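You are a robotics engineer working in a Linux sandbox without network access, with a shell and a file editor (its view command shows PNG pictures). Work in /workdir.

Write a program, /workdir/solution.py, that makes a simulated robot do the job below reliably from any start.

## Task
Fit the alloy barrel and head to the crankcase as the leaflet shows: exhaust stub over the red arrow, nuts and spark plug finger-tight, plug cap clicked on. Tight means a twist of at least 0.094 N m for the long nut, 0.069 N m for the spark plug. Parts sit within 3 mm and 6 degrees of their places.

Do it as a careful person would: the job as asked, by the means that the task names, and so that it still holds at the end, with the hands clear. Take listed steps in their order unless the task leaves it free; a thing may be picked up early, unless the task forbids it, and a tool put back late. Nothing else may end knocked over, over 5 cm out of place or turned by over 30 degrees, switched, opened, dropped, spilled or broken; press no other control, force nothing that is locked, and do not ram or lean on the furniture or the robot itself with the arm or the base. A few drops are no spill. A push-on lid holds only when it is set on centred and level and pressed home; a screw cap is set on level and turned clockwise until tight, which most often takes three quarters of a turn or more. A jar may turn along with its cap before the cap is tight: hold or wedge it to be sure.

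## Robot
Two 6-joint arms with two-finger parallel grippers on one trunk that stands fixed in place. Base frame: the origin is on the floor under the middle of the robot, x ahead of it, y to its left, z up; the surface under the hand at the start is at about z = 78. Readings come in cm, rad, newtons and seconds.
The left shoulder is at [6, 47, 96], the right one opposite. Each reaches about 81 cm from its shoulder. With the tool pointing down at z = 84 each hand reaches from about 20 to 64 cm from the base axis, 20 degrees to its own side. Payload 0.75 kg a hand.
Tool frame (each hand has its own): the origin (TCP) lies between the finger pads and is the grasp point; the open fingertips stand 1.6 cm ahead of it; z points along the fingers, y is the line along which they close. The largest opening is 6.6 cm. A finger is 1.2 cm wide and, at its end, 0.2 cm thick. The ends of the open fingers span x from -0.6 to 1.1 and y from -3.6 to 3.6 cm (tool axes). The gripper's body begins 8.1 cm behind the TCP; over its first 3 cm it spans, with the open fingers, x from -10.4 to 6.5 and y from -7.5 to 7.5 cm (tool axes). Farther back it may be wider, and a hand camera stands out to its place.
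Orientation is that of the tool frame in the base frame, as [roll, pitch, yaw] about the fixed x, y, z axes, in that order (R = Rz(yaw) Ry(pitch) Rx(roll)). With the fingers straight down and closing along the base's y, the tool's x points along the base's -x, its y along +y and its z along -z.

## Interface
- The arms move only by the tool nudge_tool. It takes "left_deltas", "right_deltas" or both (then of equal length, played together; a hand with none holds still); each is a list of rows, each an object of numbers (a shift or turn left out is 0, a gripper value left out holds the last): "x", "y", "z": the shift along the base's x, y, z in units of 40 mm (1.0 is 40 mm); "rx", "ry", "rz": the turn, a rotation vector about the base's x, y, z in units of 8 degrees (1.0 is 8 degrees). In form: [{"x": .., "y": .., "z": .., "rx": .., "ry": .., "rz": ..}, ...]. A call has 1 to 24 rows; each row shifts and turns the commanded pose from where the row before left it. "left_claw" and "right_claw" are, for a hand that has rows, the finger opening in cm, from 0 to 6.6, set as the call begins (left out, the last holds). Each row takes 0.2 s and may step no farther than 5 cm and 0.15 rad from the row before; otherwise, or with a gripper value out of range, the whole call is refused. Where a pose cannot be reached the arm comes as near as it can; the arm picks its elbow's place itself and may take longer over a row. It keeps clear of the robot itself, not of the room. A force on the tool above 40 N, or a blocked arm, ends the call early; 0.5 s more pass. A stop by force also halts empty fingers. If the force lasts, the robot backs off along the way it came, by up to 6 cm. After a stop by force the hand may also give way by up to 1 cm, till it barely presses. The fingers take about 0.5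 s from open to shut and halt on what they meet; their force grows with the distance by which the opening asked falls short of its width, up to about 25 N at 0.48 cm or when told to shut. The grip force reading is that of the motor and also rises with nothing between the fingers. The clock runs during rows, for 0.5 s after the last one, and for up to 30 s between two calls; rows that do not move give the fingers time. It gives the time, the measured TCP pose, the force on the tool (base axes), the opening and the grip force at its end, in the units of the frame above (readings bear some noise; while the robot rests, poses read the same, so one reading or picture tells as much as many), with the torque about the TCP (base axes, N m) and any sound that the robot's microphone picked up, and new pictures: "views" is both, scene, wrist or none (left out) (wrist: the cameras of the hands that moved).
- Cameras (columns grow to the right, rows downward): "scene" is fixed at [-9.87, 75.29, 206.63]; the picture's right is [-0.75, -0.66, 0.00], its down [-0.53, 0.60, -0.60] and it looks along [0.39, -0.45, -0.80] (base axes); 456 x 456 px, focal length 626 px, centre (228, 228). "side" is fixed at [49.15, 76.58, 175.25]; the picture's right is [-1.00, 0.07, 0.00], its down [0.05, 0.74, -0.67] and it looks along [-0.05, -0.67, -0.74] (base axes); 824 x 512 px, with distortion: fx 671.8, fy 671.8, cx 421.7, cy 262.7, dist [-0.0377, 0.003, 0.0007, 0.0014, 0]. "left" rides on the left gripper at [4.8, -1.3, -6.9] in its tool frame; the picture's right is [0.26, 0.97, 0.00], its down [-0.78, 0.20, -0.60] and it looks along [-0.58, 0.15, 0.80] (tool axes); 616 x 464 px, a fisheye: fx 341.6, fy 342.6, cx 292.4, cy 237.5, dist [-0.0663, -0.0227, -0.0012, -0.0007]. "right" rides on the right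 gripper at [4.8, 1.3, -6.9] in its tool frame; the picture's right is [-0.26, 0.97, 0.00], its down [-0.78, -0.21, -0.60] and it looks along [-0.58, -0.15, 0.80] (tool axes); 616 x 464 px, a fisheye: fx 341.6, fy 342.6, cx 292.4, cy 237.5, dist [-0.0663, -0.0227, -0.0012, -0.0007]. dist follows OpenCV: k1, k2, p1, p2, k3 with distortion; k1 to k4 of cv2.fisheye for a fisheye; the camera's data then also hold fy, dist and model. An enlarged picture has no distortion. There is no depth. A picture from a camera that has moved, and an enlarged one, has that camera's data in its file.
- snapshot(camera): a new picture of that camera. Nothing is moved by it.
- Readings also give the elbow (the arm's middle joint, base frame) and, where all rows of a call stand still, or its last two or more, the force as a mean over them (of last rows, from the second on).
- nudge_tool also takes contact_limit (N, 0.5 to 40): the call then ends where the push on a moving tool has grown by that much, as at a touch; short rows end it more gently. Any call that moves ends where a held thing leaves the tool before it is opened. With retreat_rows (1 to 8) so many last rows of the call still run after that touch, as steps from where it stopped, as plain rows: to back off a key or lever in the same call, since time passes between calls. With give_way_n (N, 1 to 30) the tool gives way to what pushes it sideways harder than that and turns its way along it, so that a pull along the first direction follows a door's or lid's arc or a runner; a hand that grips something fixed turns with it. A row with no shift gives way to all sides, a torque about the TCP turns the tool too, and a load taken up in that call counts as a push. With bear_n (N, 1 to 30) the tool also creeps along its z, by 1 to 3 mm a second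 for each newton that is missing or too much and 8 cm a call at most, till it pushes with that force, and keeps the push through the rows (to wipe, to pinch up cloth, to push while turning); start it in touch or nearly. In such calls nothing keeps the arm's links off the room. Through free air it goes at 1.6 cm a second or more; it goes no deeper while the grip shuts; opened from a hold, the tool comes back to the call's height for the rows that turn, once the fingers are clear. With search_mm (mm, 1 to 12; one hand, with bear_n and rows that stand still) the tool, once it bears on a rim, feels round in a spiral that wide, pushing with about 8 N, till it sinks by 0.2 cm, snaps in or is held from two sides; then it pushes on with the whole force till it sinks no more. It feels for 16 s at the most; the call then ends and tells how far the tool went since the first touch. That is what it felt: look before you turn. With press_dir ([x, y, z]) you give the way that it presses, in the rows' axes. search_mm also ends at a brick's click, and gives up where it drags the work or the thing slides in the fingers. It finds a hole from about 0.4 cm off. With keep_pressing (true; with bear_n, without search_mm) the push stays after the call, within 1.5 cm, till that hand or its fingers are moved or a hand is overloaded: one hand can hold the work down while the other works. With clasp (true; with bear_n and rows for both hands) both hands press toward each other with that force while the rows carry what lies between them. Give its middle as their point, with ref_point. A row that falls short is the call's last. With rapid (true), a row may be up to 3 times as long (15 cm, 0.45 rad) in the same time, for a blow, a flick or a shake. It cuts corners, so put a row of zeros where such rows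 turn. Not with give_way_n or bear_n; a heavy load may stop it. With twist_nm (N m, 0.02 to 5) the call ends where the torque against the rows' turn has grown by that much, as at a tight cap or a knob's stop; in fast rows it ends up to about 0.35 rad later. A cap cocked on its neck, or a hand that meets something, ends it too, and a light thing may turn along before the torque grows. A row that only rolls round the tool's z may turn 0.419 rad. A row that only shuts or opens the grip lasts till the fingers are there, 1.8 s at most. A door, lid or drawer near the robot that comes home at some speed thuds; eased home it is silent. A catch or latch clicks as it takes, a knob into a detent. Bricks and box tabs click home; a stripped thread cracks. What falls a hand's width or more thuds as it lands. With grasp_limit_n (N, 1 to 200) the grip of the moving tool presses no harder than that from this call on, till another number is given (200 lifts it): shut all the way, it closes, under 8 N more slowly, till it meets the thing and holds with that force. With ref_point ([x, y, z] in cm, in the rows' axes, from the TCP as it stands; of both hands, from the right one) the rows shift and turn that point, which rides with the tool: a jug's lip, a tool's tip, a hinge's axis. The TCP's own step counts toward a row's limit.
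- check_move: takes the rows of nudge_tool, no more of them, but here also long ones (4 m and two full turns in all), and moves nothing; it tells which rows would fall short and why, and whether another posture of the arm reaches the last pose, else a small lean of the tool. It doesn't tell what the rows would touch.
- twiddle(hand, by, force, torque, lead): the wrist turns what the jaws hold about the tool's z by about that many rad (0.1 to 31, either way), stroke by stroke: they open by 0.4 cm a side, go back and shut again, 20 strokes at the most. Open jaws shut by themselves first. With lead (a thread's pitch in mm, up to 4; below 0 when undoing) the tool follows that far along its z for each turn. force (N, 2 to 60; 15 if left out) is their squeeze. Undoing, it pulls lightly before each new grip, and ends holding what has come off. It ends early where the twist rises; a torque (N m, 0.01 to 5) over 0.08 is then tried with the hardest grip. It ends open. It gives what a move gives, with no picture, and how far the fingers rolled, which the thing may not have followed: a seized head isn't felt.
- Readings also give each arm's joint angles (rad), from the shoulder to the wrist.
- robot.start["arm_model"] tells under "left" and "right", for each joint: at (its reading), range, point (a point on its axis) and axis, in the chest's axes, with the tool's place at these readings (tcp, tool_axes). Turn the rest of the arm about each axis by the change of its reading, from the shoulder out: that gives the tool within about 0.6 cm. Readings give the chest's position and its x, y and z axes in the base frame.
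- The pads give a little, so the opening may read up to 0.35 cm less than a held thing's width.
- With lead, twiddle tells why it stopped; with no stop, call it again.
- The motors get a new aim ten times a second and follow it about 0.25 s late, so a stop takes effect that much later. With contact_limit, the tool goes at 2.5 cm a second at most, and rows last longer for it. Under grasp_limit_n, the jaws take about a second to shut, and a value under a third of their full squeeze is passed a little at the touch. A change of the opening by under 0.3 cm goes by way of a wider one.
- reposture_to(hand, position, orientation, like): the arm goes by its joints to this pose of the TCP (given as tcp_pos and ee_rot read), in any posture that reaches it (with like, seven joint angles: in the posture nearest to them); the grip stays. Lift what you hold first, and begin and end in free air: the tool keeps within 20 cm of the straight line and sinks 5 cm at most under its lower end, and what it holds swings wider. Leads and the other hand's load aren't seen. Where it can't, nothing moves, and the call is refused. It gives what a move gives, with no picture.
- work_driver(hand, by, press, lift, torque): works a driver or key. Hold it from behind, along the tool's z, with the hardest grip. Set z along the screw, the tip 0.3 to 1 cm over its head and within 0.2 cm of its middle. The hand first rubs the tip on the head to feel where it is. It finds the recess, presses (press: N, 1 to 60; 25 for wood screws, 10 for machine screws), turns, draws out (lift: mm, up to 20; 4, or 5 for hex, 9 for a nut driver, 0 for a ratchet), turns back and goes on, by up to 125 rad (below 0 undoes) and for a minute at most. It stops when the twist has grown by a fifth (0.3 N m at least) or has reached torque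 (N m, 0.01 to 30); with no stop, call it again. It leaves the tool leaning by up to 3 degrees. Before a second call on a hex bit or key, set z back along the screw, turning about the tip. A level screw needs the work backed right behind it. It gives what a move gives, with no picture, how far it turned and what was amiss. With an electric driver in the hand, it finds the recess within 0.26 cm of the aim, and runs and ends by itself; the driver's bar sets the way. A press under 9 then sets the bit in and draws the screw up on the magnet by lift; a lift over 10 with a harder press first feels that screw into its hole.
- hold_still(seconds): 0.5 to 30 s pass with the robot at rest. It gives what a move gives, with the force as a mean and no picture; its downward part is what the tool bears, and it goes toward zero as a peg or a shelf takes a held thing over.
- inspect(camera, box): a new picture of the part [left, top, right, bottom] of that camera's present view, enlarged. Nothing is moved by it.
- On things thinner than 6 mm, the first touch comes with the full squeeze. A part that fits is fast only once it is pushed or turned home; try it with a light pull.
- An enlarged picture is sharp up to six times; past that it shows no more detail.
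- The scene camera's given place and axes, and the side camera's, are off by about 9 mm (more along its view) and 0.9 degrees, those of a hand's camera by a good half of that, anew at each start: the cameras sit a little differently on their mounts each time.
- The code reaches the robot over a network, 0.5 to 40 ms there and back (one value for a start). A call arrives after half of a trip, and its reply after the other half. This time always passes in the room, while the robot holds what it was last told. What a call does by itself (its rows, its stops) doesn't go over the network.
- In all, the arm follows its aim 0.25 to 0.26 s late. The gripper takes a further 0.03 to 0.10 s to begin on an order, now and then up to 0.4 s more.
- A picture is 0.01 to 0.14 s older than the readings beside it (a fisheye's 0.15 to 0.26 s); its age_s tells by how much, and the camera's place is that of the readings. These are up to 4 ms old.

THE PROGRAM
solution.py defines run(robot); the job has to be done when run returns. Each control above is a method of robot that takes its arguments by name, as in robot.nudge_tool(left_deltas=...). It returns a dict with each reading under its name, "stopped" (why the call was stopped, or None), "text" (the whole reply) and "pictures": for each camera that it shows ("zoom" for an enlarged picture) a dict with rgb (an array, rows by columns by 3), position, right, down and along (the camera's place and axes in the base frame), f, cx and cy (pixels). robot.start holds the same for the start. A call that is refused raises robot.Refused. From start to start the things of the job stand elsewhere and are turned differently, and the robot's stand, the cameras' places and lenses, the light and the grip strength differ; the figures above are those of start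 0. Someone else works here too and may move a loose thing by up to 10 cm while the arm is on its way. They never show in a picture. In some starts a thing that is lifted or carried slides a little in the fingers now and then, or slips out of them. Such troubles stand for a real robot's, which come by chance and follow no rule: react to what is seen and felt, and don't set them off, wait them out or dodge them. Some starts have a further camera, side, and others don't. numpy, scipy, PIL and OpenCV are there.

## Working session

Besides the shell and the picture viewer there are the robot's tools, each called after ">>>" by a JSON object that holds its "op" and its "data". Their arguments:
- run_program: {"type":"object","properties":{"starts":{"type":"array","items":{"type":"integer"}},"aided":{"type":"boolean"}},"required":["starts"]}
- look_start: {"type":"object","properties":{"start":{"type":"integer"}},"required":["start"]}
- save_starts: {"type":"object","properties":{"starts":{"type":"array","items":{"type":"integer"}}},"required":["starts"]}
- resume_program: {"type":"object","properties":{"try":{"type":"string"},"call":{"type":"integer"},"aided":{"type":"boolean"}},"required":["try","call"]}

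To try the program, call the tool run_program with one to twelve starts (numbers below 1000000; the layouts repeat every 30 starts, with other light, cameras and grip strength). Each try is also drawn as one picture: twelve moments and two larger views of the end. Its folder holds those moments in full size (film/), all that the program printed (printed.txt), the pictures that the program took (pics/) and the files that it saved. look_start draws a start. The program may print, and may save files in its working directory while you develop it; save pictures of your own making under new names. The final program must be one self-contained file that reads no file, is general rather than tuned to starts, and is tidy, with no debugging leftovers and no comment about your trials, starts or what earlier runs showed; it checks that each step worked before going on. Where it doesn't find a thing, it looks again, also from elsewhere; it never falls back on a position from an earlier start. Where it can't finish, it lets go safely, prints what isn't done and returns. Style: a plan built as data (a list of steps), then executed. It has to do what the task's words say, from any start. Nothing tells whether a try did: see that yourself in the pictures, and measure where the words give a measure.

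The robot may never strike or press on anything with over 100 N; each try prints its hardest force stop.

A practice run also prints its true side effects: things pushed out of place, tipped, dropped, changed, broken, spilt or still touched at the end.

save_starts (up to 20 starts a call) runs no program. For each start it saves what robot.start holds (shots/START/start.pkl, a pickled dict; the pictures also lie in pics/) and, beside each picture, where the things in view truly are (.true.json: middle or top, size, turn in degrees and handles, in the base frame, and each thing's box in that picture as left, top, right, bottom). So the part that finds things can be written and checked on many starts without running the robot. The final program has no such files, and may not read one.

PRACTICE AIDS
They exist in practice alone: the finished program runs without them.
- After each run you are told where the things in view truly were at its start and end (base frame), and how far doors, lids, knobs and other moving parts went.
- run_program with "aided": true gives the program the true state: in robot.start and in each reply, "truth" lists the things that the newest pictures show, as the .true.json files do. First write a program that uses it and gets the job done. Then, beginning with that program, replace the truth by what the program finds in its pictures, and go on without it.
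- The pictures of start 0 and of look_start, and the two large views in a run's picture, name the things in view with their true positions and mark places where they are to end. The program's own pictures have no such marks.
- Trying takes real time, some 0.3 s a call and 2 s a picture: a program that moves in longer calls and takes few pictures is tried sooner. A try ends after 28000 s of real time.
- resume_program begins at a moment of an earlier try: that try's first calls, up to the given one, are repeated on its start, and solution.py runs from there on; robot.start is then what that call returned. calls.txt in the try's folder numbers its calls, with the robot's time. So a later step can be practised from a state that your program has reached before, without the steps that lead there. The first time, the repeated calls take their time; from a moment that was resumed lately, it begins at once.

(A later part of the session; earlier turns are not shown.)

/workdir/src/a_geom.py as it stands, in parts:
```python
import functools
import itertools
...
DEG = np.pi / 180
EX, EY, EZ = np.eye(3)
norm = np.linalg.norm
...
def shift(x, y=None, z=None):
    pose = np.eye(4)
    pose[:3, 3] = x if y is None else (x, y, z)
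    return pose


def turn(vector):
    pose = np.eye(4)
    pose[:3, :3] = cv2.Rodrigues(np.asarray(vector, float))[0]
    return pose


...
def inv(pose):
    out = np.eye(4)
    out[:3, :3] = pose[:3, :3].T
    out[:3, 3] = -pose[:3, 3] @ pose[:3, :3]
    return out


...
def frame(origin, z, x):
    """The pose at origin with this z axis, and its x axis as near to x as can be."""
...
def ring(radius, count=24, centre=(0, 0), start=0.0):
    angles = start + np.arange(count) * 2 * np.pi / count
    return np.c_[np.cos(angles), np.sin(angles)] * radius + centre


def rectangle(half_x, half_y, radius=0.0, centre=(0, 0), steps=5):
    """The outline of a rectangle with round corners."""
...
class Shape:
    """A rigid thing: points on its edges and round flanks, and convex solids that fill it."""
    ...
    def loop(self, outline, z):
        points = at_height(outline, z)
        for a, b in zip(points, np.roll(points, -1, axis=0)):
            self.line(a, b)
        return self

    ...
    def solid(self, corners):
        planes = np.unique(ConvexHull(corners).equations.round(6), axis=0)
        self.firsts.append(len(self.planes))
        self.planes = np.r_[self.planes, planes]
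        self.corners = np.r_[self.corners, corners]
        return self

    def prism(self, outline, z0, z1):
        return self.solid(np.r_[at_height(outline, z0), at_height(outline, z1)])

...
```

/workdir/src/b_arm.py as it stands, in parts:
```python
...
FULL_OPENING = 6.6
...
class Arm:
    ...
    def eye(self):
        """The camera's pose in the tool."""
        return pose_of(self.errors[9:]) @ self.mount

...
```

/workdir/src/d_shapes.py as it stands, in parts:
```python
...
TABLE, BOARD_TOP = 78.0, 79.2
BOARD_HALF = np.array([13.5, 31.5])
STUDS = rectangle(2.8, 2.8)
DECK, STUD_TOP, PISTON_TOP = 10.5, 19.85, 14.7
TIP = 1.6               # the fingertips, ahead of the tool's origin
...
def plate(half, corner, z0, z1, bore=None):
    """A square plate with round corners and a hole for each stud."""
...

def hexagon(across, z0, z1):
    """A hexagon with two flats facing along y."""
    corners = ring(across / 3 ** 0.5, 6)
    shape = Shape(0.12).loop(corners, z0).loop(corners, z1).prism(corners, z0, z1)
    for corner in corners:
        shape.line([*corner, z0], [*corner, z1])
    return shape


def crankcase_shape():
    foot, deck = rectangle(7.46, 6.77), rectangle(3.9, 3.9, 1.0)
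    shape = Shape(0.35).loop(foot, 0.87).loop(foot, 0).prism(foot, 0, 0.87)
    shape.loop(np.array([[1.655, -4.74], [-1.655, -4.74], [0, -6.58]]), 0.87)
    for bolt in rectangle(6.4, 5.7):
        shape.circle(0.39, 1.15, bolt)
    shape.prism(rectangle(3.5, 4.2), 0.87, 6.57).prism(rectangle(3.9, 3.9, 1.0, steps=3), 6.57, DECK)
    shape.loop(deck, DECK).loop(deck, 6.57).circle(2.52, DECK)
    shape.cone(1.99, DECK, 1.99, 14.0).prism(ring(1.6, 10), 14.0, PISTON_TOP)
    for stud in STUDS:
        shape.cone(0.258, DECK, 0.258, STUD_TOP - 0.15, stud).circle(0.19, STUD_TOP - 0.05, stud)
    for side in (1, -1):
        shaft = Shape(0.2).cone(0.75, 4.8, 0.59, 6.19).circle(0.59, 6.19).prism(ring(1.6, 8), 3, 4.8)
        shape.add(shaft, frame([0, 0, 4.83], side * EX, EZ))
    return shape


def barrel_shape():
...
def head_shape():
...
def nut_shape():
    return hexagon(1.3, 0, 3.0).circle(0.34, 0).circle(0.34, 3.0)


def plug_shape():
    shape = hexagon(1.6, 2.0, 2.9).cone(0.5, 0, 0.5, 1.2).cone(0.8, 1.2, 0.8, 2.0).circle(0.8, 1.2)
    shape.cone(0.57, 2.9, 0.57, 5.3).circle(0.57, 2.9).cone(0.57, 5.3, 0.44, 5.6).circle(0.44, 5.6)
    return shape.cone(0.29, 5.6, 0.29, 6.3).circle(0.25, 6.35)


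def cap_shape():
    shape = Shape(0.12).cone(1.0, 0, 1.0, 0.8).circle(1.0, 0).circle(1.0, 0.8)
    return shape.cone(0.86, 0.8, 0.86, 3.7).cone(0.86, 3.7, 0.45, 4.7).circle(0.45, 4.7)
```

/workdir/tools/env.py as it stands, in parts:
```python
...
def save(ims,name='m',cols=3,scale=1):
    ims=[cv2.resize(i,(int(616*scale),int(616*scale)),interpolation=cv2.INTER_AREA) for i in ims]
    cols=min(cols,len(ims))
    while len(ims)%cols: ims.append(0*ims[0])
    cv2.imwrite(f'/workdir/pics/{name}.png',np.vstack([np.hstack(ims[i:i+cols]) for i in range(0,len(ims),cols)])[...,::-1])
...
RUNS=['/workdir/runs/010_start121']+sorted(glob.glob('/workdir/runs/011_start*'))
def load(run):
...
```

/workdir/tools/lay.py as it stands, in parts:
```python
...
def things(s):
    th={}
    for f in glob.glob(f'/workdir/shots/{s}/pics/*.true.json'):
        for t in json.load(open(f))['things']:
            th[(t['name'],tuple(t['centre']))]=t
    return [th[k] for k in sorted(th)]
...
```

```bash
cd /workdir; cat exp/e10.py; cat tools/env.py tools/build.py tools/lay.py
```

```text
import pickle,os,time
np.set_printoptions(suppress=True,linewidth=190,precision=2)
SH={'crankcase':crankcase_shape(),'base gasket':plate(3.891,.99,0,.1,2.551),'copper head gasket':plate(3.585,.8,0,.1,2.096),'cylinder head':head_shape()}
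def viewpose(arm,target,dist,lean,roll,sway=0,off=20*DEG):
    G=arm.leaning(target,lean,roll,sway);v=unit([-np.sin(off),.12*arm.outward,np.cos(off)])
    G[:3,3]=target-G[:3,:3]@(arm.eye()[:3,3]+v*dist);return G
def lowest(arm,q):
    b=hand_balls(6.6,arm.outward);return (apply(arm.tool(q),b[:,:3])[:,2]-b[:,3]).min()
def run(robot):
    R,L=Arm(robot,'right'),Arm(robot,'left');rng=np.random.default_rng(0);log=[];cal=Calibration([R,L])
    truth={}
    def tr(r):
        for t in r.get('truth',[]): truth.setdefault((t['name'],round(t['centre'][0]),round(t['centre'][1])),t)
    tr(robot.start)
    home={a:a.solve(a.leaning([30,34*a.outward,113],5*DEG)) for a in (R,L)}
    def look(a,p,r,tag):
        v=a.look(p,r)
        if v: log.append(dict(rgb=v.rgb,f=v.f,cx=v.centre[0]+.5,cy=v.centre[1]+.5,tag=tag,hand=a.side,q=a.q,w=a.opening,pose=v.pose,p=np.array(p)))
        return v
    def go(a,q):
        ok=all(lowest(a,x)>103 for x in np.linspace(a.q,q,10))
        a.follow([q] if ok else [np.r_[(a.q[0]+q[0])/2,home[a][1:5],(a.q[5]+q[5])/2],q])
    for a in (R,L): a.follow([np.r_[a.q[0],home[a][1:5],a.q[5]],home[a]])
    def best(v,sh,po,reach):
        fs=[]
        for k in range(5):
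            p=po@pose_of(np.r_[rng.normal(0,.4,3),rng.normal(0,2*DEG,3)]*(k>0))
            p,_=slide_onto(v,sh,p,reach,.25);f=fit_shape([v],sh,p,doubt(p,2,5),.5);fs.append(fit_shape([v],sh,f.pose,doubt(p,2,5),.2))
            if fs[-1].share>.88: break
        return max(fs,key=lambda f:f.share)
    def mark(n):
        if n in cal.marks: return cal.marks[n][0]
        t=[t for t in truth.values() if t['name']==n][0];return flat(*t['centre'][:2],t['foot_top_z'][0],t['yaw']*DEG)
    def sight(a,n,wide):
        po=mark(n);v=look(a,apply(po,[0,0,8 if n=='crankcase' else 0]),(11 if n=='crankcase' else 5.5)+wide,n)
        if v is None: return
        f=best(v,SH[n],po,1+wide);log[-1]['share']=f.share;log[-1]['rel']=inv(v.pose)@f.pose
        if f.share>.72 and f.count>80: cal.note(a,v,f,n,None if n=='cylinder head' else 79.2 if n=='crankcase' else 80.0);cal.solve()
        return round(f.share,2)
    for a in (R,L):
        for k,p in enumerate([(38,-36),(58,-34),(57,-11),(37,-12)]):
            p=np.array([p[0],p[1]*-a.outward-2*(a is L),79.]);E=a.errors;a.errors=0*E
            for lean in range(-5,50,5):
                q=a.solve(viewpose(a,p,41+max(lean,0)*.3,lean*DEG,0,0,17*DEG))
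                if q is not None and lowest(a,q)>106: break
            go(a,q);look(a,p,19,'tile');a.errors=E
        V=[]
        for w in (2.0,6.0):
            a.stay(2,claw=w);v=look(a,apply(a.tool(),[.4,0,1]),4.5,'fingers');v.pose=a.eye();v.screens=[];sh=fingers(a.opening);fs=[]
            for dz in (-1,-.5,0,.5,1):
                p,_=slide_onto(v,sh,shift(dz*v.pose[:3,2]),1.6,.06);f=fit_shape([v],sh,p,doubt(p,.5,.6),.2);fs.append(fit_shape([v],sh,f.pose,doubt(p,.5,.6),.06))
            f=max(fs,key=lambda f:f.share);log[-1]['share']=f.share
            if f.share>.7: cal.note(a,v,f);cal.solve()
        a.stay(1,claw=6.6)
        names=['crankcase','cylinder head'] if a is R else ['base gasket','copper head gasket']
        names=[n for n in names if any(t['name']==n for t in truth.values())]
        done=[a.q];sh=[]
        for k in range(10):
            n=names[k%len(names)];C=[]
            for _ in range(1500):
                G=viewpose(a,apply(mark(n),[0,0,6*(n=='crankcase')]),rng.uniform(28,45),rng.uniform(-.4,1.2),rng.uniform(-2.9,2.9),rng.uniform(-.5,.5));q=a.solve(G)
                if q is not None and abs(q[3])<1.2 and q[4]>.5 and lowest(a,q)>105 and unit((G@a.eye())[:3,3]-mark(n)[:3,3])[2]>.68: C.append(q)
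                if len(C)>40: break
            if not C: continue
            q=max(C,key=lambda q:min(norm((q-d)*[3,3,3,1.5,1.5,1]) for d in done));done.append(q);go(a,q)
            sh.append(sight(a,n,4 if k<4 else 1))
            if k in(4,7): sh.append(sight(a,'base gasket' if a is R else 'crankcase',3))
        print(a.side,np.array(sh,float))
        for t in list(truth.values()):
            p=np.array(t['centre'])
            if t['name'] in('long nut','plug cap','spark plug','alloy barrel') and (p[1]>0)==(a is L):
              for l0,d in ((-10,33),(25,36)):
                for lean in range(l0,60,5):
                    q=a.solve(viewpose(a,p,d,lean*DEG,0))
                    if q is not None and lowest(a,q)>103: go(a,q);look(a,p,7 if 'bar' in t['name'] else 4,t['name']);break
        a.follow([np.r_[a.q[0],home[a][1:]],home[a]])
    pickle.dump(dict(log=log,truth=list(truth.values()),arms={a.side:(a.shoulder,a.mount,a.errors) for a in (R,L)},marks=cal.marks,sightings=[(s[0].side,)+s[1:] for s in cal.sightings]),open('log.pkl','wb'))
import sys,pickle,glob,json,time
for _f in sorted(glob.glob('/workdir/src/*.py')): exec(compile(open(_f).read(),_f,'exec'))
np.set_printoptions(suppress=True,linewidth=190,precision=2)
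def campose(z): return frame(z['position'],z['along'],z['right'])
def draw(view,items,img=None,col=(255,0,255)):
    img=view.rgb.copy() if img is None else img
    for sh,po in items:
        _,px,n=view.outline(sh,po)
        for p in px: cv2.circle(img,tuple(np.round(p*16).astype(int)),16,col,-1,cv2.LINE_AA,4)
    return img
def save(ims,name='m',cols=3,scale=1):
    ims=[cv2.resize(i,(int(616*scale),int(616*scale)),interpolation=cv2.INTER_AREA) for i in ims]
    cols=min(cols,len(ims))
    while len(ims)%cols: ims.append(0*ims[0])
    cv2.imwrite(f'/workdir/pics/{name}.png',np.vstack([np.hstack(ims[i:i+cols]) for i in range(0,len(ims),cols)])[...,::-1])
def plot(panels,name='p',W=1400,H=150):
    out=[]
    for title,curves in panels:
        im=np.full((H,W,3),255,np.uint8);xs=np.concatenate([c[0] for c in curves]);ys=np.concatenate([c[1] for c in curves])
        x0,x1,y0,y1=xs.min(),xs.max(),ys.min(),ys.max()+1e-9
        for (x,y),col in zip(curves,[(200,0,0),(0,0,220),(0,150,0),(0,0,0)]):
            P=np.c_[(np.array(x)-x0)/(x1-x0)*(W-20)+10,H-8-(np.array(y)-y0)/(y1-y0)*(H-16)].astype(np.int32)
            cv2.polylines(im,[P],False,col,1,cv2.LINE_AA)
            for p in P: cv2.circle(im,tuple(map(int,p)),2,col,-1)
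        cv2.putText(im,f'{title} [{y0:.2f},{y1:.2f}]',(5,14),0,.45,(0,0,0),1);im[-1]=128;out.append(im)
    cv2.imwrite(f'/workdir/pics/{name}.png',np.vstack(out))
import inspect as _i
from scipy.spatial import cKDTree
def bundle(fn,groups,fixed=(),iters=8,sig0=4,**init):
    """groups: list of [views,pose,prior]; fn(view,**par)"""
    par={k:v.default for k,v in list(_i.signature(fn).parameters.items())[1:]};par.update(init)
    names=[k for k in par if k not in fixed];n=len(names);means=[g[1].copy() for g in groups];N=n+6*len(groups)
    for it in range(iters):
        sig=max(.9,sig0*.7**it);H=np.zeros((N,N));H[:n,:n]=30*np.eye(n);g0=np.zeros(N);rows=[]
        for i,(views,po,prior) in enumerate(groups):
            sl=slice(n+6*i,n+6*i+6);H[sl,sl]=prior;g0[sl]=-prior@six_of(inv(means[i])@po)
            for v in views:
                pts,px,nr=v.outline(fn(v,**par),po)
                if len(pts)<5: continue
                J=np.zeros((len(pts),N));J[:,sl]=edge_rates(v,po,pts,nr)
                for j,k in enumerate(names):
                    p2,px2,_=v.outline(fn(v,**{**par,k:par[k]+1e-6}),po)
                    if len(p2)!=len(pts):
                        d,ix=cKDTree(p2).query(pts);px2=np.where(d[:,None]<1e-4,px2[ix],px)
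                    J[:,j]=((px2-px)*nr).sum(1)/1e-6
                o,s=v.edges_near(px,nr,int(2.5*sig+2));rows.append((J,o,s))
        J,o,s=map(np.concatenate,zip(*rows));x=np.zeros(N)
        for _ in range(8):
            m=s*np.exp(-.5*((o-(J@x)[:,None])/sig)**2);m/=m.sum(1,keepdims=True)+.1
            A=J.T@(J*m.sum(1,keepdims=True))/sig**2+H;x=np.linalg.solve(A,J.T@(m*o).sum(1)/sig**2+g0)
        for j,k in enumerate(names): par[k]+=x[j]
        for i,g in enumerate(groups): g[1]=g[1]@pose_of(x[n+6*i:n+6*i+6])
    sd=np.sqrt(np.diag(np.linalg.inv(A)))
    print(fn.__name__,', '.join(f'{k}={par[k]:.3f}'+(f'(±{sd[j]:.2f})' if sd[j]>.015 else '') for j,k in enumerate(names)),'match',m.sum(1).mean().round(2))
    return par,np.array([six_of(inv(a)@g[1]) for a,g in zip(means,groups)])*[1,1,1,57.3,57.3,57.3]
RUNS=['/workdir/runs/010_start121']+sorted(glob.glob('/workdir/runs/011_start*'))
def load(run):
    D=pickle.load(open(run+'/log.pkl','rb'));A={}
    for side,(sh,mount,err) in D['arms'].items():
        a=Arm.__new__(Arm);a.side=side;a.outward=1 if side=='left' else -1;a.shoulder,a.mount,a.errors=sh,mount,err;A[side]=a
    D['A']=A
    T={t['name']:t for t in D['truth']};n=[k for k in D['marks'] if not T[k].get('tilt')]
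    P=np.array([D['marks'][k][0][:2,3] for k in n]);Q=np.array([T[k]['centre'][:2] for k in n]);p,q=P-P.mean(0),Q-Q.mean(0)
    yaw=np.arctan2((p[:,0]*q[:,1]-p[:,1]*q[:,0]).sum(),(p*q).sum());D['G']=flat(*Q.mean(0),0,yaw)@shift(*-P.mean(0),0)
    return D
def viewof(D,z,true=True):
    a=D['A'][z['hand']];T=(D['G'] if true else np.eye(4))@a.tool(z['q']);return View(z,T@a.eye(),[(fingers(z['w']),T)])
import sys,glob
parts=[open(f).read().strip('\n') for f in sorted(glob.glob('/workdir/src/*.py'))]+[open(f).read() for f in sys.argv[1:]]
open('/workdir/solution.py','w').write('\n\n\n'.join(parts)+'\n')
import json,pickle,glob
def things(s):
    th={}
    for f in glob.glob(f'/workdir/shots/{s}/pics/*.true.json'):
        for t in json.load(open(f))['things']:
            th[(t['name'],tuple(t['centre']))]=t
    return [th[k] for k in sorted(th)]
if __name__=='__main__':
  ab={'alloy barrel':'BAR','base gasket':'BG','copper head gasket':'CG','crankcase':'CC','cylinder head':'HD','engine parts board':'brd','long nut':'n','plug cap':'cap','spark plug':'sp'}
  for s in list(range(30))+[30,31,60,61]:
    st=pickle.load(open(f'shots/{s}/start.pkl','rb'))
    print('==',s,st['left_tcp_pos'],st['right_tcp_pos'],st['chest position'][2], 'side' in st['pictures'])
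    print('  ',' | '.join(f"{ab.get(t['name'],t['name'])} {t['centre'][0]},{t['centre'][1]},{t['centre'][2]} y{t.get('yaw')}"+(f" T{t['tilt']}" if t.get('tilt') else '') for t in things(s) if 'scale' not in t['name']))
```

View /workdir/start0/pics/000_side.png

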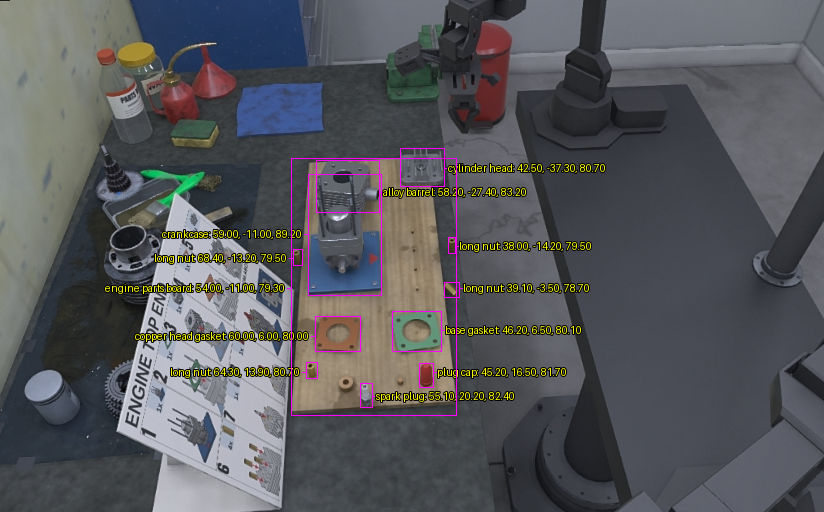

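```bash
cd /workdir; python3 tools/lay.py | grep -v '^==' | head -30 | cut -c1-420; ls runs/011_start120 runs/011_start120/film; ls pics | head -80
```

```text
   BAR 58.2,-27.4,83.2 y-105.0 | BG 46.2,6.5,80.1 y-84.0 | CG 60.0,6.0,80.0 y-98.0 | CC 59.0,-11.0,89.2 y-90.0 | HD 42.5,-37.3,80.7 y-2.0 | brd 54.0,-11.0,79.3 y-90.0 | n 38.0,-14.2,79.5 y158.0 | n 39.1,-3.5,78.7 y32.0 T90 | n 64.3,13.9,80.7 y166.0 | n 68.4,-13.2,79.5 y88.0 | cap 45.2,16.5,81.7 y-70.0 | sp 55.1,20.2,82.4 y76.0
   BAR 55.2,-21.7,83.2 y0.0 | BG 41.2,16.5,80.1 y-84.0 | CG 55.0,16.0,80.0 y-98.0 | CC 55.9,-4.4,89.2 y12.0 | HD 40.3,-30.5,80.7 y53.0 | brd 49.0,-1.0,79.3 y-90.0 | n 33.7,24.7,78.6 y-127.0 T90 | n 38.8,5.7,80.7 y-169.0 | n 39.6,-19.5,80.7 y-128.0 | n 40.4,25.1,80.7 y-127.0 | cap 33.9,33.2,79.0 y50.0 T90 | sp 42.6,33.9,81.2 y73.0 | vice jaw 32.0,-64.0,85.0 yNone
   BAR 56.7,-27.3,83.2 y93.0 | BG 36.2,11.5,80.1 y-84.0 | CG 50.0,11.0,80.0 y-98.0 | CC 56.3,-11.2,89.1 y93.0 T2 | HD 32.3,-22.7,80.7 y158.0 | brd 44.0,-6.0,79.3 y-90.0 | n 28.7,-0.5,79.5 y78.0 | n 44.7,-8.9,80.7 y-1.0 | n 50.1,19.5,80.7 y16.0 | n 54.5,27.9,79.5 y27.0 | cap 33.5,27.8,80.5 y-50.0 | sp 40.2,27.6,81.2 y57.0
   BAR 60.5,-18.3,83.2 y141.0 | BG 41.2,21.5,80.1 y-84.0 | CG 55.0,21.0,80.0 y-98.0 | CC 54.0,4.0,89.2 y-90.0 | HD 39.3,-23.5,80.7 y-78.0 | brd 49.0,4.0,79.3 y-90.0 | n 33.6,26.2,79.5 y46.0 | n 36.3,-5.9,80.7 y-154.0 | n 43.6,30.5,80.7 y32.0 | n 56.2,-6.5,80.7 y-78.0 | cap 54.5,28.7,81.7 y158.0 | sp 40.5,39.5,81.2 y37.0
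   BAR 58.2,-20.7,83.2 y44.0 | BG 41.2,21.5,80.1 y-84.0 | CG 55.0,21.0,80.0 y-98.0 | CC 56.3,0.3,89.2 y13.0 | HD 41.8,-16.0,80.7 y-85.0 | brd 49.0,4.0,79.3 y-90.0 | n 32.4,13.0,79.5 y7.0 | n 43.1,-7.4,80.7 y167.0 | n 46.8,35.2,80.7 y-37.0 | n 56.3,30.6,80.7 y87.0 | cap 39.3,9.9,81.7 y36.0 | sp 50.1,39.2,81.2 y6.0
   BAR 60.3,-30.8,82.6 y-125.0 T15 | BG 36.2,6.5,80.1 y-84.0 | CG 50.0,6.0,80.0 y-98.0 | CC 49.0,-11.0,89.2 y-90.0 | HD 36.1,-28.9,80.7 y-108.0 | engine leaflet 69.0,10.0,91.3 y-90.0 | brd 44.0,-11.0,79.3 y-90.0 | n 30.7,22.6,78.6 y64.0 T90 | n 37.6,-40.3,80.7 y109.0 | n 38.8,-13.0,80.7 y-31.0 | n 39.6,-6.1,80.7 y-166.0 | cap 28.0,6.2,80.5 y-114.0 | sp 53.6,21.5,81.2 y66.0
   BAR 58.0,-25.2,83.2 y-159.0 | BG 39.7,20.2,80.1 y-84.0 | CG 53.5,19.7,80.0 y-98.0 | CC 59.1,-6.8,89.1 y176.0 T2 | HD 38.5,-16.6,80.7 y-49.0 | brd 47.6,2.7,79.3 y-90.0 | n 33.1,-1.6,79.5 y-101.0 | n 41.3,4.2,80.7 y-35.0 | n 42.6,-6.0,80.7 y47.0 | n 43.6,-2.8,80.7 y-168.0 | cap 56.2,32.9,81.7 y-62.0 | sp 45.5,33.8,82.4 y-44.0
   BAR 60.4,-29.4,82.5 y150.0 T18 | BG 36.2,11.5,80.1 y-84.0 | CG 50.0,11.0,80.0 y-98.0 | CC 49.0,-6.0,89.2 y-90.0 | HD 37.0,-21.4,80.7 y-97.0 | brd 44.0,-6.0,79.3 y-90.0 | n 27.7,-6.9,79.5 y121.0 | n 29.0,-12.7,79.5 y-14.0 | n 55.7,-18.0,80.7 y171.0 | n 59.8,-6.7,79.5 y75.0 | cap 35.6,20.8,81.7 y38.0 | sp 31.1,24.6,82.4 y77.0
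   BAR 59.5,-23.4,83.2 y-22.0 | BG 41.2,21.5,80.1 y-84.0 | CG 55.0,21.0,80.0 y-98.0 | CC 54.0,4.0,89.2 y-90.0 | HD 39.0,-18.5,80.7 y-50.0 | brd 49.0,4.0,79.3 y-90.0 | n 32.9,8.9,79.5 y107.0 | n 41.4,-7.4,80.7 y-54.0 | n 44.9,13.0,80.7 y-178.0 | n 60.9,13.5,80.7 y-87.0 | cap 32.9,20.0,80.5 y-26.0 | sp 58.0,29.1,82.4 y115.0
   BAR 64.6,-18.5,82.7 y-69.0 T17 | BG 41.2,21.5,80.1 y-84.0 | CG 55.0,21.0,80.0 y-98.0 | CC 52.0,3.1,89.2 y70.0 | HD 38.9,-22.9,80.7 y103.0 | brd 49.0,4.0,79.3 y-90.0 | n 36.8,31.0,80.7 y129.0 | n 40.1,13.3,80.7 y-90.0 | n 46.1,30.1,80.7 y121.0 | n 63.6,5.6,79.5 y-34.0 | cap 34.0,11.8,80.5 y119.0 | sp 48.8,37.3,81.2 y-117.0
   BAR 60.4,-29.1,83.2 y-17.0 | BG 41.2,6.5,80.1 y-84.0 | CG 55.0,6.0,80.0 y-98.0 | CC 54.0,-11.0,89.2 y-90.0 | HD 41.7,-39.4,80.7 y175.0 | brd 49.0,-11.0,79.3 y-90.0 | n 32.9,-31.4,79.5 y30.0 | n 36.7,-5.4,80.7 y108.0 | n 38.2,23.3,78.6 y-33.0 T90 | n 63.5,-10.1,79.5 y104.0 | cap 42.1,20.4,81.7 y-9.0 | sp 54.1,20.0,82.4 y2.0
   BAR 56.7,-28.6,83.2 y0.0 | BG 35.9,9.5,80.1 y-85.0 | CG 49.7,8.9,80.0 y-99.0 | CC 48.6,-8.1,89.2 y-91.0 | HD 36.3,-37.3,80.7 y92.0 | brd 43.6,-8.1,79.3 y-91.0 | n 27.4,-2.8,79.5 y180.0 | n 31.5,19.8,80.7 y-100.0 | n 37.1,-6.6,80.7 y-60.0 | n 44.9,-27.6,80.7 y-177.0 | cap 38.5,29.3,80.5 y-178.0 | sp 54.3,29.5,81.2 y165.0 | vice jaw 26.9,-69.0,85.0 yNone
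   BAR 61.2,-33.7,83.2 y122.0 | BG 41.2,6.5,80.1 y-84.0 | CG 55.0,6.0,80.0 y-98.0 | CC 54.0,-11.0,89.2 y-90.0 | HD 44.3,-37.0,80.7 y4.0 | brd 49.0,-11.0,79.3 y-90.0 | n 32.5,-5.0,79.5 y-179.0 | n 34.4,-13.3,79.5 y93.0 | n 37.5,-7.1,80.7 y36.0 | n 45.0,-17.0,80.7 y-4.0 | cap 39.5,17.1,81.7 y-82.0 | sp 48.9,23.1,81.2 y135.0
   BAR 59.3,-15.8,83.2 y126.0 | BG 41.2,21.5,80.1 y-84.0 | CG 55.0,21.0,80.0 y-98.0 | CC 54.0,4.0,89.2 y-90.0 | HD 40.6,-25.4,80.7 y-15.0 | brd 49.0,4.0,79.3 y-90.0 | n 33.3,-11.9,79.5 y59.0 | n 36.7,-2.2,80.7 y21.0 | n 38.4,31.8,80.7 y-25.0 | n 50.3,29.7,80.7 y1.0 | cap 59.1,32.9,81.7 y144.0 | sp 59.6,29.0,82.4 y71.0
   BAR 62.7,-26.3,83.2 y144.0 | BG 41.2,16.5,80.1 y-84.0 | CG 55.0,16.0,80.0 y-98.0 | CC 61.8,-6.4,89.2 y-130.0 | HD 44.2,-27.7,80.7 y-103.0 | brd 49.0,-1.0,79.3 y-90.0 | n 32.7,-5.7,79.5 y-141.0 | n 33.4,17.6,79.5 y-30.0 | n 37.4,24.7,80.7 y147.0 | n 55.1,6.2,80.7 y-23.0 | cap 40.1,-0.5,81.7 y16.0 | sp 42.9,31.7,81.2 y84.0
   BAR 61.8,-39.8,83.2 y-12.0 | BG 46.2,6.5,80.1 y-84.0 | CG 60.0,6.0,80.0 y-98.0 | CC 57.1,-10.3,89.2 y-69.0 | HD 44.4,-40.4,80.7 y-20.0 | brd 54.0,-11.0,79.3 y-90.0 | n 38.8,2.8,79.5 y89.0 | n 42.7,22.2,79.5 y137.0 | n 45.8,15.2,80.7 y79.0 | n 60.6,-22.5,80.7 y-80.0 | cap 63.9,23.6,79.0 y4.0 T90 | sp 52.1,23.0,81.2 y50.0
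   BAR 55.2,-26.3,83.2 y-90.0 | BG 40.9,18.9,80.1 y-84.0 | CG 54.7,18.4,80.0 y-98.0 | CC 53.6,1.4,89.2 y-90.0 | HD 41.3,-18.6,80.7 y-85.0 | brd 48.6,1.4,79.3 y-90.0 | n 35.8,29.9,80.7 y78.0 | n 36.5,-1.3,80.7 y107.0 | n 43.0,-10.2,80.7 y-170.0 | n 54.8,-8.5,80.7 y-125.0 | cap 40.2,37.9,80.5 y34.0 | sp 41.8,4.3,82.4 y-87.0
   BAR 52.9,-25.5,83.2 y33.0 | BG 36.2,11.5,80.1 y-84.0 | CG 50.0,11.0,80.0 y-98.0 | CC 49.0,-6.0,89.2 y-90.0 | HD 34.5,-33.4,80.7 y37.0 | brd 44.0,-6.0,79.3 y-90.0 | n 28.3,-20.1,79.5 y-124.0 | n 39.7,-2.8,80.7 y79.0 | n 43.6,29.5,78.7 y-13.0 T90 | n 47.8,23.5,80.7 y-159.0 | cap 50.7,30.2,80.5 y52.0 | sp 31.4,20.7,82.4 y-43.0
   BAR 52.1,-22.5,83.2 y86.0 | BG 36.2,11.5,80.1 y-84.0 | CG 50.0,11.0,80.0 y-98.0 | CC 49.0,-6.0,89.2 y-90.0 | HD 34.1,-22.5,80.7 y-177.0 | brd 44.0,-6.0,79.3 y-90.0 | n 28.3,-1.2,79.5 y116.0 | n 29.7,-13.6,79.5 y-74.0 T54 | n 39.1,-5.7,80.7 y-171.0 | n 58.9,-12.3,79.5 y92.0 | cap 27.6,-4.9,80.5 y-178.0 | sp 44.6,22.9,82.4 y151.0
   BAR 58.7,-29.7,83.2 y85.0 | BG 41.2,16.5,80.1 y-84.0 | CG 55.0,16.0,80.0 y-98.0 | CC 54.0,-1.0,89.2 y-90.0 | HD 37.8,-22.4,80.7 y35.0 | brd 49.0,-1.0,79.3 y-90.0 | n 33.8,4.9,78.7 y119.0 T90 | n 34.7,-5.5,79.5 y87.0 | n 57.5,-10.9,80.7 y132.0 | n 64.1,0.6,79.5 y125.0 | cap 35.8,29.3,81.7 y-58.0 | sp 50.7,35.0,81.2 y-122.0
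   BAR 61.6,-28.4,83.2 y150.0 | BG 41.2,16.5,80.1 y-84.0 | CG 55.0,16.0,80.0 y-98.0 | CC 54.0,-1.0,89.2 y-90.0 | HD 41.8,-21.0,80.7 y-85.0 | brd 49.0,-1.0,79.3 y-90.0 | n 32.8,-3.7,79.5 y-95.0 | n 34.0,27.3,79.5 y-105.0 | n 44.3,-11.2,80.7 y14.0 | n 64.5,-14.9,79.5 y-36.0 | cap 49.6,29.7,81.7 y45.0 | sp 44.3,2.8,82.4 y59.0
   BAR 61.2,-15.2,83.2 y-4.0 | BG 41.2,21.5,80.1 y-84.0 | CG 55.0,21.0,80.0 y-98.0 | CC 54.0,4.0,89.2 y-90.0 | HD 39.9,-24.2,80.7 y96.0 | brd 49.0,4.0,79.3 y-90.0 | n 34.7,11.7,79.5 y-126.0 | n 41.3,-16.0,80.7 y-174.0 | n 50.1,32.2,80.7 y-65.0 | n 52.3,-21.3,80.7 y146.0 | cap 40.7,39.3,80.5 y-107.0 | sp 37.0,35.4,82.4 y69.0
   BAR 59.0,-34.9,82.9 y-44.0 T26 | BG 36.2,6.5,80.1 y-84.0 | CG 50.0,6.0,80.0 y-98.0 | CC 48.4,-15.5,89.2 y91.0 | HD 36.1,-37.6,80.7 y88.0 | engine leaflet 68.7,12.6,91.3 y-89.0 | brd 44.0,-11.0,79.3 y-90.0 | n 27.9,4.0,79.5 y-38.0 | n 29.8,-6.3,79.5 y2.0 | n 48.1,-5.3,80.7 y12.0 | n 59.2,-22.7,79.5 y136.0 | cap 45.3,22.9,80.5 y55.0 | sp 52.6,24.8,81.2 y95.0
   BAR 60.0,-22.9,83.2 y-163.0 | BG 41.2,21.5,80.1 y-84.0 | CG 55.0,21.0,80.0 y-98.0 | CC 54.0,4.0,89.2 y-90.0 | HD 41.8,-16.0,80.7 y-85.0 | brd 49.0,4.0,79.3 y-90.0 | n 34.0,10.5,79.5 y78.0 | n 39.7,-25.1,80.7 y-162.0 | n 42.4,6.7,80.7 y78.0 | n 65.0,-5.0,78.6 y159.0 T90 | cap 39.5,32.5,81.7 y169.0 | sp 41.4,11.9,82.4 y28.0
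   BAR 57.5,-39.3,83.2 y86.0 | BG 36.2,1.5,80.1 y-84.0 | CG 50.0,1.0,80.0 y-98.0 | CC 59.5,-21.2,88.9 y-166.0 T6 | HD 38.1,-34.3,80.7 y-158.0 | engine leaflet 68.6,10.3,91.3 y-88.0 | brd 44.0,-16.0,79.3 y-90.0 | n 28.4,6.8,79.5 y34.0 | n 32.2,-17.2,80.7 y-177.0 | n 43.9,11.0,80.7 y80.0 | n 48.0,-41.6,80.7 y164.0 | cap 51.7,10.9,81.7 y168.0 | sp 51.3,19.6,81.2 y129.0
   BAR 61.6,-36.9,83.2 y-26.0 | BG 46.2,6.5,80.1 y-84.0 | CG 60.0,6.0,80.0 y-98.0 | CC 59.0,-11.0,89.2 y-90.0 | HD 42.9,-28.8,80.7 y-82.0 | brd 54.0,-11.0,79.3 y-90.0 | n 42.1,-4.2,80.7 y-69.0 | n 54.3,14.9,80.7 y-146.0 | n 56.1,-20.9,80.7 y-60.0 | n 65.8,14.5,80.7 y-29.0 | cap 60.9,14.3,81.7 y47.0 | sp 38.6,3.6,81.2 y104.0
   BAR 56.6,-25.9,83.2 y100.0 | BG 40.6,20.1,80.1 y-83.0 | CG 54.4,19.7,80.0 y-97.0 | CC 63.5,-3.3,89.0 y35.0 T6 | HD 38.2,-25.9,80.7 y64.0 | brd 48.6,2.7,79.3 y-89.0 | n 32.3,5.6,79.5 y-62.0 | n 35.4,-4.0,80.7 y115.0 | n 37.6,-10.1,80.7 y-148.0 | n 43.4,-14.1,80.7 y85.0 | cap 40.3,28.2,81.7 y76.0 | sp 56.8,30.9,82.4 y-14.0
   BAR 65.1,-19.8,83.2 y-121.0 | BG 46.2,16.5,80.1 y-84.0 | CG 60.0,16.0,80.0 y-98.0 | CC 59.0,-1.0,89.2 y-90.0 | HD 46.8,-21.0,80.7 y-85.0 | brd 54.0,-1.0,79.3 y-90.0 | n 37.9,12.0,79.5 y24.0 | n 40.7,6.7,80.7 y-77.0 | n 41.3,-12.4,80.7 y-84.0 | n 48.2,29.5,80.7 y173.0 | cap 44.5,33.3,79.0 y-175.0 T90 | sp 50.0,35.3,81.2 y-153.0
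   BAR 57.8,-36.4,83.2 y-78.0 | BG 41.2,1.5,80.1 y-84.0 | CG 55.0,1.0,80.0 y-98.0 | CC 54.0,-16.0,89.2 y-90.0 | HD 41.6,-43.3,80.7 y86.0 | brd 49.0,-16.0,79.3 y-90.0 | n 33.4,10.9,79.5 y144.0 | n 38.0,-11.3,80.7 y-128.0 | n 41.7,-24.1,80.7 y134.0 | n 63.9,-23.2,79.5 y102.0 | cap 49.4,20.3,80.5 y15.0 | sp 56.2,16.0,81.2 y163.0
   BAR 55.7,-28.1,83.2 y59.0 | BG 36.2,11.5,80.1 y-84.0 | CG 50.0,11.0,80.0 y-98.0 | CC 49.0,-6.0,89.2 y-90.0 | HD 35.1,-34.4,80.7 y112.0 | engine leaflet 69.0,16.9,91.3 y-91.0 | brd 44.0,-6.0,79.3 y-90.0 | n 27.5,3.1,79.5 y37.0 | n 28.3,14.7,79.5 y35.0 | n 33.7,-11.7,80.7 y-169.0 | n 49.7,27.6,79.5 y-103.0 | cap 53.7,27.8,80.5 y120.0 | sp 37.9,24.0,82.4 y170.0
runs/011_start120:
calls.txt
film
film.png
log.pkl
pics
printed.txt
solution.py

runs/011_start120/film:
00_0s.png
01_11s.png
02_25s.png
03_38s.png
04_55s.png
05_66s.png
06_91s.png
07_103s.png
08_116s.png
09_133s.png
10_156s.png
11_174s.png
m.png
m2.png
m3.png
p.png
scenes0.png
```

```bash
cd /workdir; tail -5 runs/012_start120/calls.txt; head -5 runs/012_start120/calls.txt | cut -c1-250; cat runs/011_start120/printed.txt; cat > exp/t1.py <<'E'
exec(open('/workdir/tools/env.py').read())
D=load(RUNS[1]);print([z['tag'] for z in D['log']])
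save([z['rgb'] for z in D['log'] if z['tag']=='tile'],cols=4,scale=.6)
for r in RUNS:
    D=load(r);print(r[-3:],[ (a.errors[:6]/DEG).round(1) for a in D['A'].values()])
E
python3 exp/t1.py
```

```text
460 379.4 s nudge_tool
461 380.1 s nudge_tool
462 380.1 s inspect
463 382.2 s nudge_tool
464 384.1 s nudge_tool
1 2.2 s nudge_tool
2 5.5 s nudge_tool
3 7.4 s nudge_tool
4 7.4 s inspect
5 8.8 s nudge_tool
right [0.96 0.96 0.93 0.93 0.93 1.   0.87 0.93 0.93  nan 0.93 0.93]
left [1.   1.   1.   1.    nan 0.93 1.   1.   1.   0.91 1.   0.93]
['tile', 'tile', 'tile', 'tile', 'fingers', 'fingers', 'crankcase', 'cylinder head', 'crankcase', 'cylinder head', 'crankcase', 'base gasket', 'cylinder head', 'crankcase', 'cylinder head', 'crankcase', 'cylinder head', 'alloy barrel', 'tile', 'tile', 'tile', 'tile', 'fingers', 'fingers', 'base gasket', 'copper head gasket', 'base gasket', 'copper head gasket', 'crankcase', 'copper head gasket', 'base gasket', 'copper head gasket', 'crankcase', 'base gasket', 'copper head gasket', 'spark plug', 'plug cap']
121 [array([ 0.4,  0.3, -0.5, -3.2,  0.8,  0.5]), array([-0.4,  0.1, -0.6,  2.2, -0. , -0.6])]
120 [array([-0.9,  0.3,  0. , -1. ,  1.5,  5. ]), array([-0.4,  0.2, -0.4, -0.6, -1.8,  0.8])]
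122 [array([ 0.3,  0.3, -0.3, -0.7, -0.5,  0.2]), array([ 0.3,  0.3, -0. , -0. , -1. ,  4. ])]
125 [array([ 0.2,  0.2, -1.5, -1.3,  0. , -0.2]), array([ 0.5,  1.1, -1.3, -0.8, -1.6,  0.8])]
127 [array([-0.4,  0.2,  0.1,  0.2,  0. ,  0.7]), array([ 0.1, -0.1,  0. ,  0.2,  1. ,  1.2])]
129 [array([-0.2,  0.1, -0. , -2.9,  1.6,  1.5]), array([ 0.6,  0.1, -0.3, -3.9, -2.5, -5.9])]
135 [array([-1. ,  0. , -0.2,  3.3,  1.2, -2.8]), array([ 0. ,  0. , -1.1,  0.1,  2.7,  4.3])]
138 [array([-0.7, -0.1,  0.2,  4. , -0.7,  3.1]), array([ 1. , -0.1, -0.1,  0. ,  3.6, -2.6])]
139 [array([ 0.8, -0. , -0.5, -3.2, -2.5, -4.9]), array([ 0.8,  0.1, -0.4, -1. ,  0.6,  0.6])]
142 [array([0. , 0.1, 0.4, 0.3, 0.8, 3.9]), array([-0.2,  0.4, -0.1,  1.8,  0.6,  5.6])]
144 [array([-1.4,  0.4, -0.6,  4. ,  3.1, -1.9]), array([ 0.4,  0.1, -0.7, -1.8,  1.1,  3.2])]
147 [array([-0. ,  0.5, -0.9, -2.6, -0.1, -2.5]), array([-0.1, -0.2,  0. , -0.5, -2.5, -3. ])]
```

View /workdir/pics/m.png

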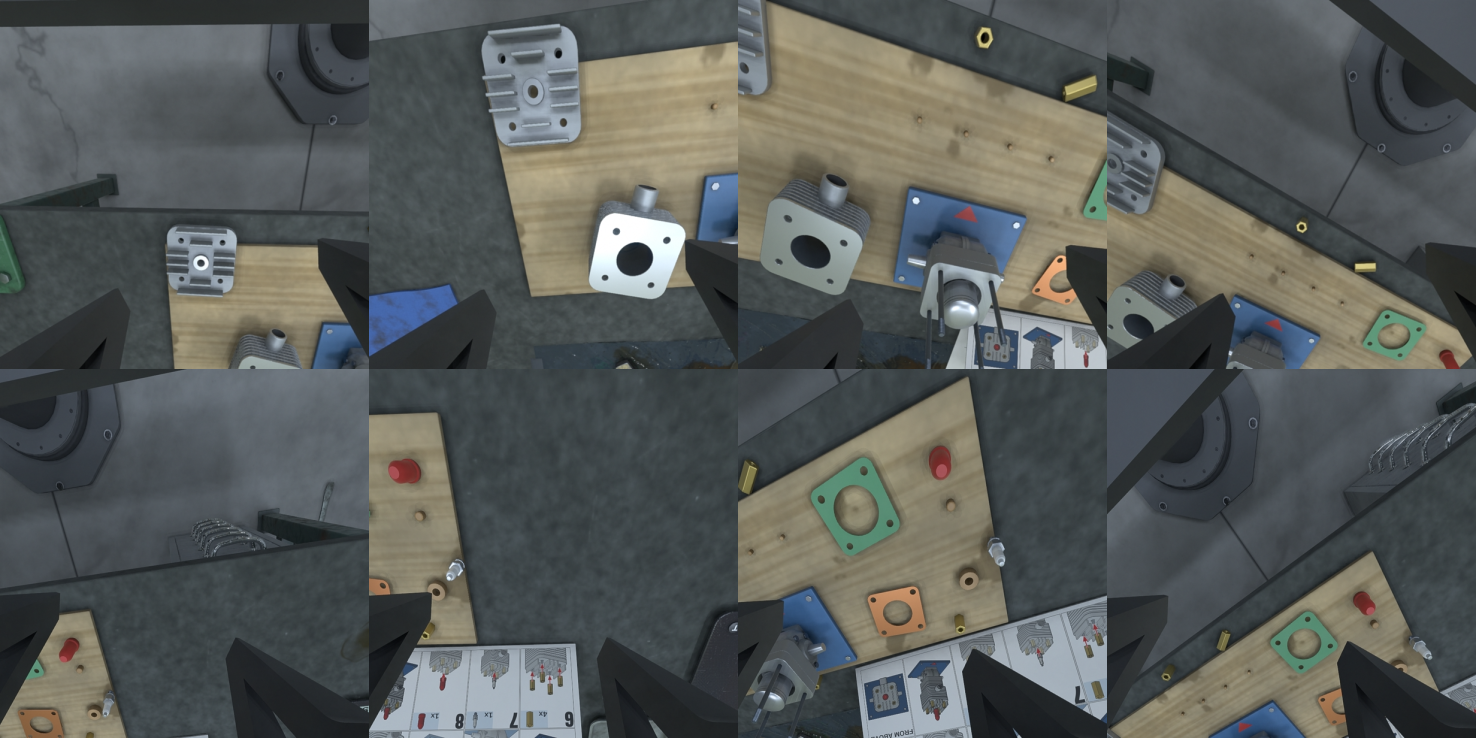

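```bash
cd /workdir; cat > src/e_kinds.py <<'E'
# ---------------------------------------------------------------- kinds of things, and how to hold them

Pinch = collections.namedtuple("Pinch", "pose width opening cost final")
LYING = turn(EX * np.pi / 2)


def pinches(point, yaws, width, spare, pitches, final=None, cost=0.0, pad=(0.35, 0.15)):
    """Tool poses in a thing's frame. The fingers close along y on a point and pitch about that line,
    and the whole is turned by each yaw (degrees). pad is where on the fingers, sideways and from
    their tips, the point comes to lie. With a pitch up to final the thing can be mounted."""
    return [Pinch(turn(EZ * yaw * DEG) @ shift(point) @ turn(EZ * flip) @ turn(EY * (np.pi + pitch * DEG))
                  @ shift(-pad[0], 0, pad[1] - TIP), width, min(width + 2 * spare, FULL_OPENING),
                  cost + abs(pitch) / 60, final is not None and abs(pitch) <= final)
            for yaw in yaws for flip in (0, np.pi) for pitch in pitches]


def rod_pinches(width, height, middle, end):
    """Ways to hold a small upright part: along its axis with the fingertips at a height, or anyhow."""
    flats, between, pitches = (0, 60, 120), (20, 40, 80, 100, 140, 160), range(-105, 106, 15)
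    return (pinches([0, 0, height], flats, width, 0.8, [0], final=0, pad=(0, 0))
            + pinches([0, 0, middle], flats, width, 0.8, pitches)
            + pinches([0, 0, middle], between + (90,), width, 0.8, pitches, cost=0.3)
            + pinches([0, 0, middle], flats + (90,), width, 0.4, pitches, cost=1.0)
            + [p._replace(pose=shift(0, 0, end / 2) @ inv(LYING) @ p.pose)
               for p in pinches([0, 0, 0], [0], end, 0.6, range(-45, 46, 15), cost=2.5) if end < 5])


def gasket_pinches(half, bore):
    """By one web, with a finger in the bore; the fingertips reach below it where there is room."""
    return [pinch for below, cost in ((0.4, 0.0), (-0.02, 1.0))
            for pinch in pinches([0, (half + bore) / 2, -below], range(0, 360, 90), half - bore, 0.55,
                                 range(-40, 41, 10), final=20, cost=cost, pad=(0.35, 0))]


class Kind:
    """A sort of thing: its shape, the turn after which it looks alike, and how it is held and rests."""

    def __init__(self, name, shape, period=360, colour=None, holds=(), foot=0.0, lying=None):
        self.name, self.shape, self.period, self.colour = name, shape, period * DEG, colour
        self.holds, self.foot = holds, foot
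        self.height = shape.corners[:, 2].max()
        self.radius = norm(shape.corners[:, :2], axis=1).max()
        self.middle = EZ * self.height / 2
        self.size = norm(shape.corners - self.middle, axis=1).max()
        self.rests = [np.eye(4)] + ([] if lying is None else [shift(0, 0, lying) @ LYING @ shift(-self.middle)])
        points = np.r_[shape.corners, shape.edges[:, :3]]
        self.skin = points[np.unique(points // 0.8, axis=0, return_index=True)[1]]


WORKPLACE = Kind("board", workplace_shape())
CRANKCASE = Kind("crankcase", crankcase_shape(), 360, "blue",
                 pinches([5.55, 0, 4.83], (0, 180), 1.3, 0.7, range(-60, 61, 10), pad=(0.35, 0.3)))
BASE_GASKET = Kind("base gasket", gasket_shape(3.891, 0.99, 2.551), 90, "green",
                   gasket_pinches(3.891, 2.551), foot=4.5)
HEAD_GASKET = Kind("copper head gasket", gasket_shape(3.585, 0.8, 2.096), 90, "copper",
                   gasket_pinches(3.585, 2.096), foot=4.5)
BARREL = Kind("alloy barrel", barrel_shape(), 360, "metal", foot=3.2,
              holds=pinches([0, 3.37, 6.3], range(0, 360, 90), 2.62, 0.6, range(-40, 41, 10), final=20))
HEAD = Kind("cylinder head", head_shape(), 180, "metal", foot=5.5,
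            holds=pinches([0, 0, 2.05], [0], 5.83, 0.5, range(-40, 41, 10), final=20))
NUT = Kind("long nut", nut_shape(), 60, "brass", rod_pinches(1.3, 1.5, 1.6, 3.0), foot=1.5, lying=0.65)
PLUG = Kind("spark plug", plug_shape(), 60, "metal", rod_pinches(1.12, 3.3, 3.6, 6.3), foot=1.5, lying=0.8)
CAP = Kind("plug cap", cap_shape(), 0, "red", rod_pinches(1.8, 2.4, 2.2, 4.8), foot=1.8, lying=0.96)
PARTS = [BASE_GASKET, HEAD_GASKET, BARREL, HEAD, NUT, NUT, NUT, NUT, PLUG, CAP]
E
python3 - <<'E'
import re
p='/workdir/src/d_shapes.py';s=open(p).read()
s=s.replace('''def hexagon(''','''def gasket_shape(half, corner, bore):
    shape, rim, hole = Shape(0.3), rectangle(half, half, corner, steps=3), ring(bore, 16, start=np.pi / 16)
    shape.edges = plate(half, corner, 0, 0.1, bore).edges
    for k in range(16):
        shape.prism(np.r_[rim[[k - 1, k]], hole[[k - 1, k]]], 0, 0.1)
    return shape


def hexagon(''')
s=s.replace('''def crankcase_shape''','''def workplace_shape():
    """The parts board with its pegs and rests, the table, and what stands round it; from the board's top."""
    shape = Shape(0.8).loop(rectangle(*BOARD_HALF), 0).prism(rectangle(*BOARD_HALF), -2, 0)
    for x, y, radius, height in PEGS:
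        shape.prism(ring(radius, 6, (x, y)), 0, height)
    for x, y in RISERS:
        shape.prism(rectangle(1.9, 0.65, centre=(x, y)), 0, 0.8)
    for (x0, x1), (y0, y1), top in [((-18, 60), (-90, 90), TABLE - BOARD_TOP),    # table
                                    ((-26, -6), (-76, -53), 14),                  # vice
                                    ((24, 60), (-90, 0), 22)]:                    # tins and bottles
        shape.prism(np.array([[x0, y0], [x0, y1], [x1, y0], [x1, y1]]), -8, top)
    return shape.solid(LEAFLET)


def crankcase_shape''')
s=s.replace('''STUDS = rectangle''','''PEGS = [(-9, y, 0.3, 0.9) for y in (-7.5, -2.5, 2.5, 7.5)] + [(-5, 27.5, 0.6, 1.2), (4.5, 27.5, 1.35, 1.4)]
RISERS = [(-7.8, 14.5), (-7.8, 20.5), (6, 14.2), (6, 19.8)]
LEAFLET = np.array([[x, y, z] for x, z in ((14.5, -1.2), (24, 25), (34, -1.2)) for y in (0, 48)])
STUDS = rectangle''')
open(p,'w').write(s)
E
sed -i 's/^import functools/import collections\nimport functools/' src/a_geom.py
python3 - <<'E'
import sys;sys.path.insert(0,'/workdir/tools')
from lay import things
for s in range(30):
    T=things(s);b=[t for t in T if 'board' in t['name']][0]
    for t in T:
        if 'leaf' in t['name'] or 'vice' in t['name']: print(s,b['centre'],t)
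E
```

```text
1 [49.0, -1.0, 79.3] {'name': 'vice jaw', 'centre': [32.0, -64.0, 85.0], 'moves': 'slides', 'axis': [-1.0, 0.0, 0.0], 'now': 0.0, 'shut_open': [0.0, 8.0]}
5 [44.0, -11.0, 79.3] {'name': 'engine leaflet', 'centre': [69.0, 10.0, 91.3], 'size': [42.0, 19.3, 26.5], 'yaw': -90.0, 'tilt': 0, 'foot_top_z': [78.0, 104.5], 'box': [60, 267, 399, 497]}
11 [43.6, -8.1, 79.3] {'name': 'vice jaw', 'centre': [26.9, -69.0, 85.0], 'moves': 'slides', 'axis': [-1.0, 0.0, 0.0], 'now': 0.0, 'shut_open': [0.0, 8.0]}
22 [44.0, -11.0, 79.3] {'name': 'engine leaflet', 'centre': [68.7, 12.6, 91.3], 'size': [42.0, 19.3, 26.5], 'yaw': -89.0, 'tilt': 0, 'foot_top_z': [78.0, 104.5], 'box': [111, 274, 445, 473]}
24 [44.0, -16.0, 79.3] {'name': 'engine leaflet', 'centre': [68.6, 10.3, 91.3], 'size': [42.0, 19.3, 26.5], 'yaw': -88.0, 'tilt': 0, 'foot_top_z': [78.0, 104.5], 'box': [97, 287, 449, 490]}
29 [44.0, -6.0, 79.3] {'name': 'engine leaflet', 'centre': [69.0, 16.9, 91.3], 'size': [42.0, 19.3, 26.5], 'yaw': -91.0, 'tilt': 0, 'foot_top_z': [78.0, 104.5], 'box': [68, 242, 424, 477]}
```

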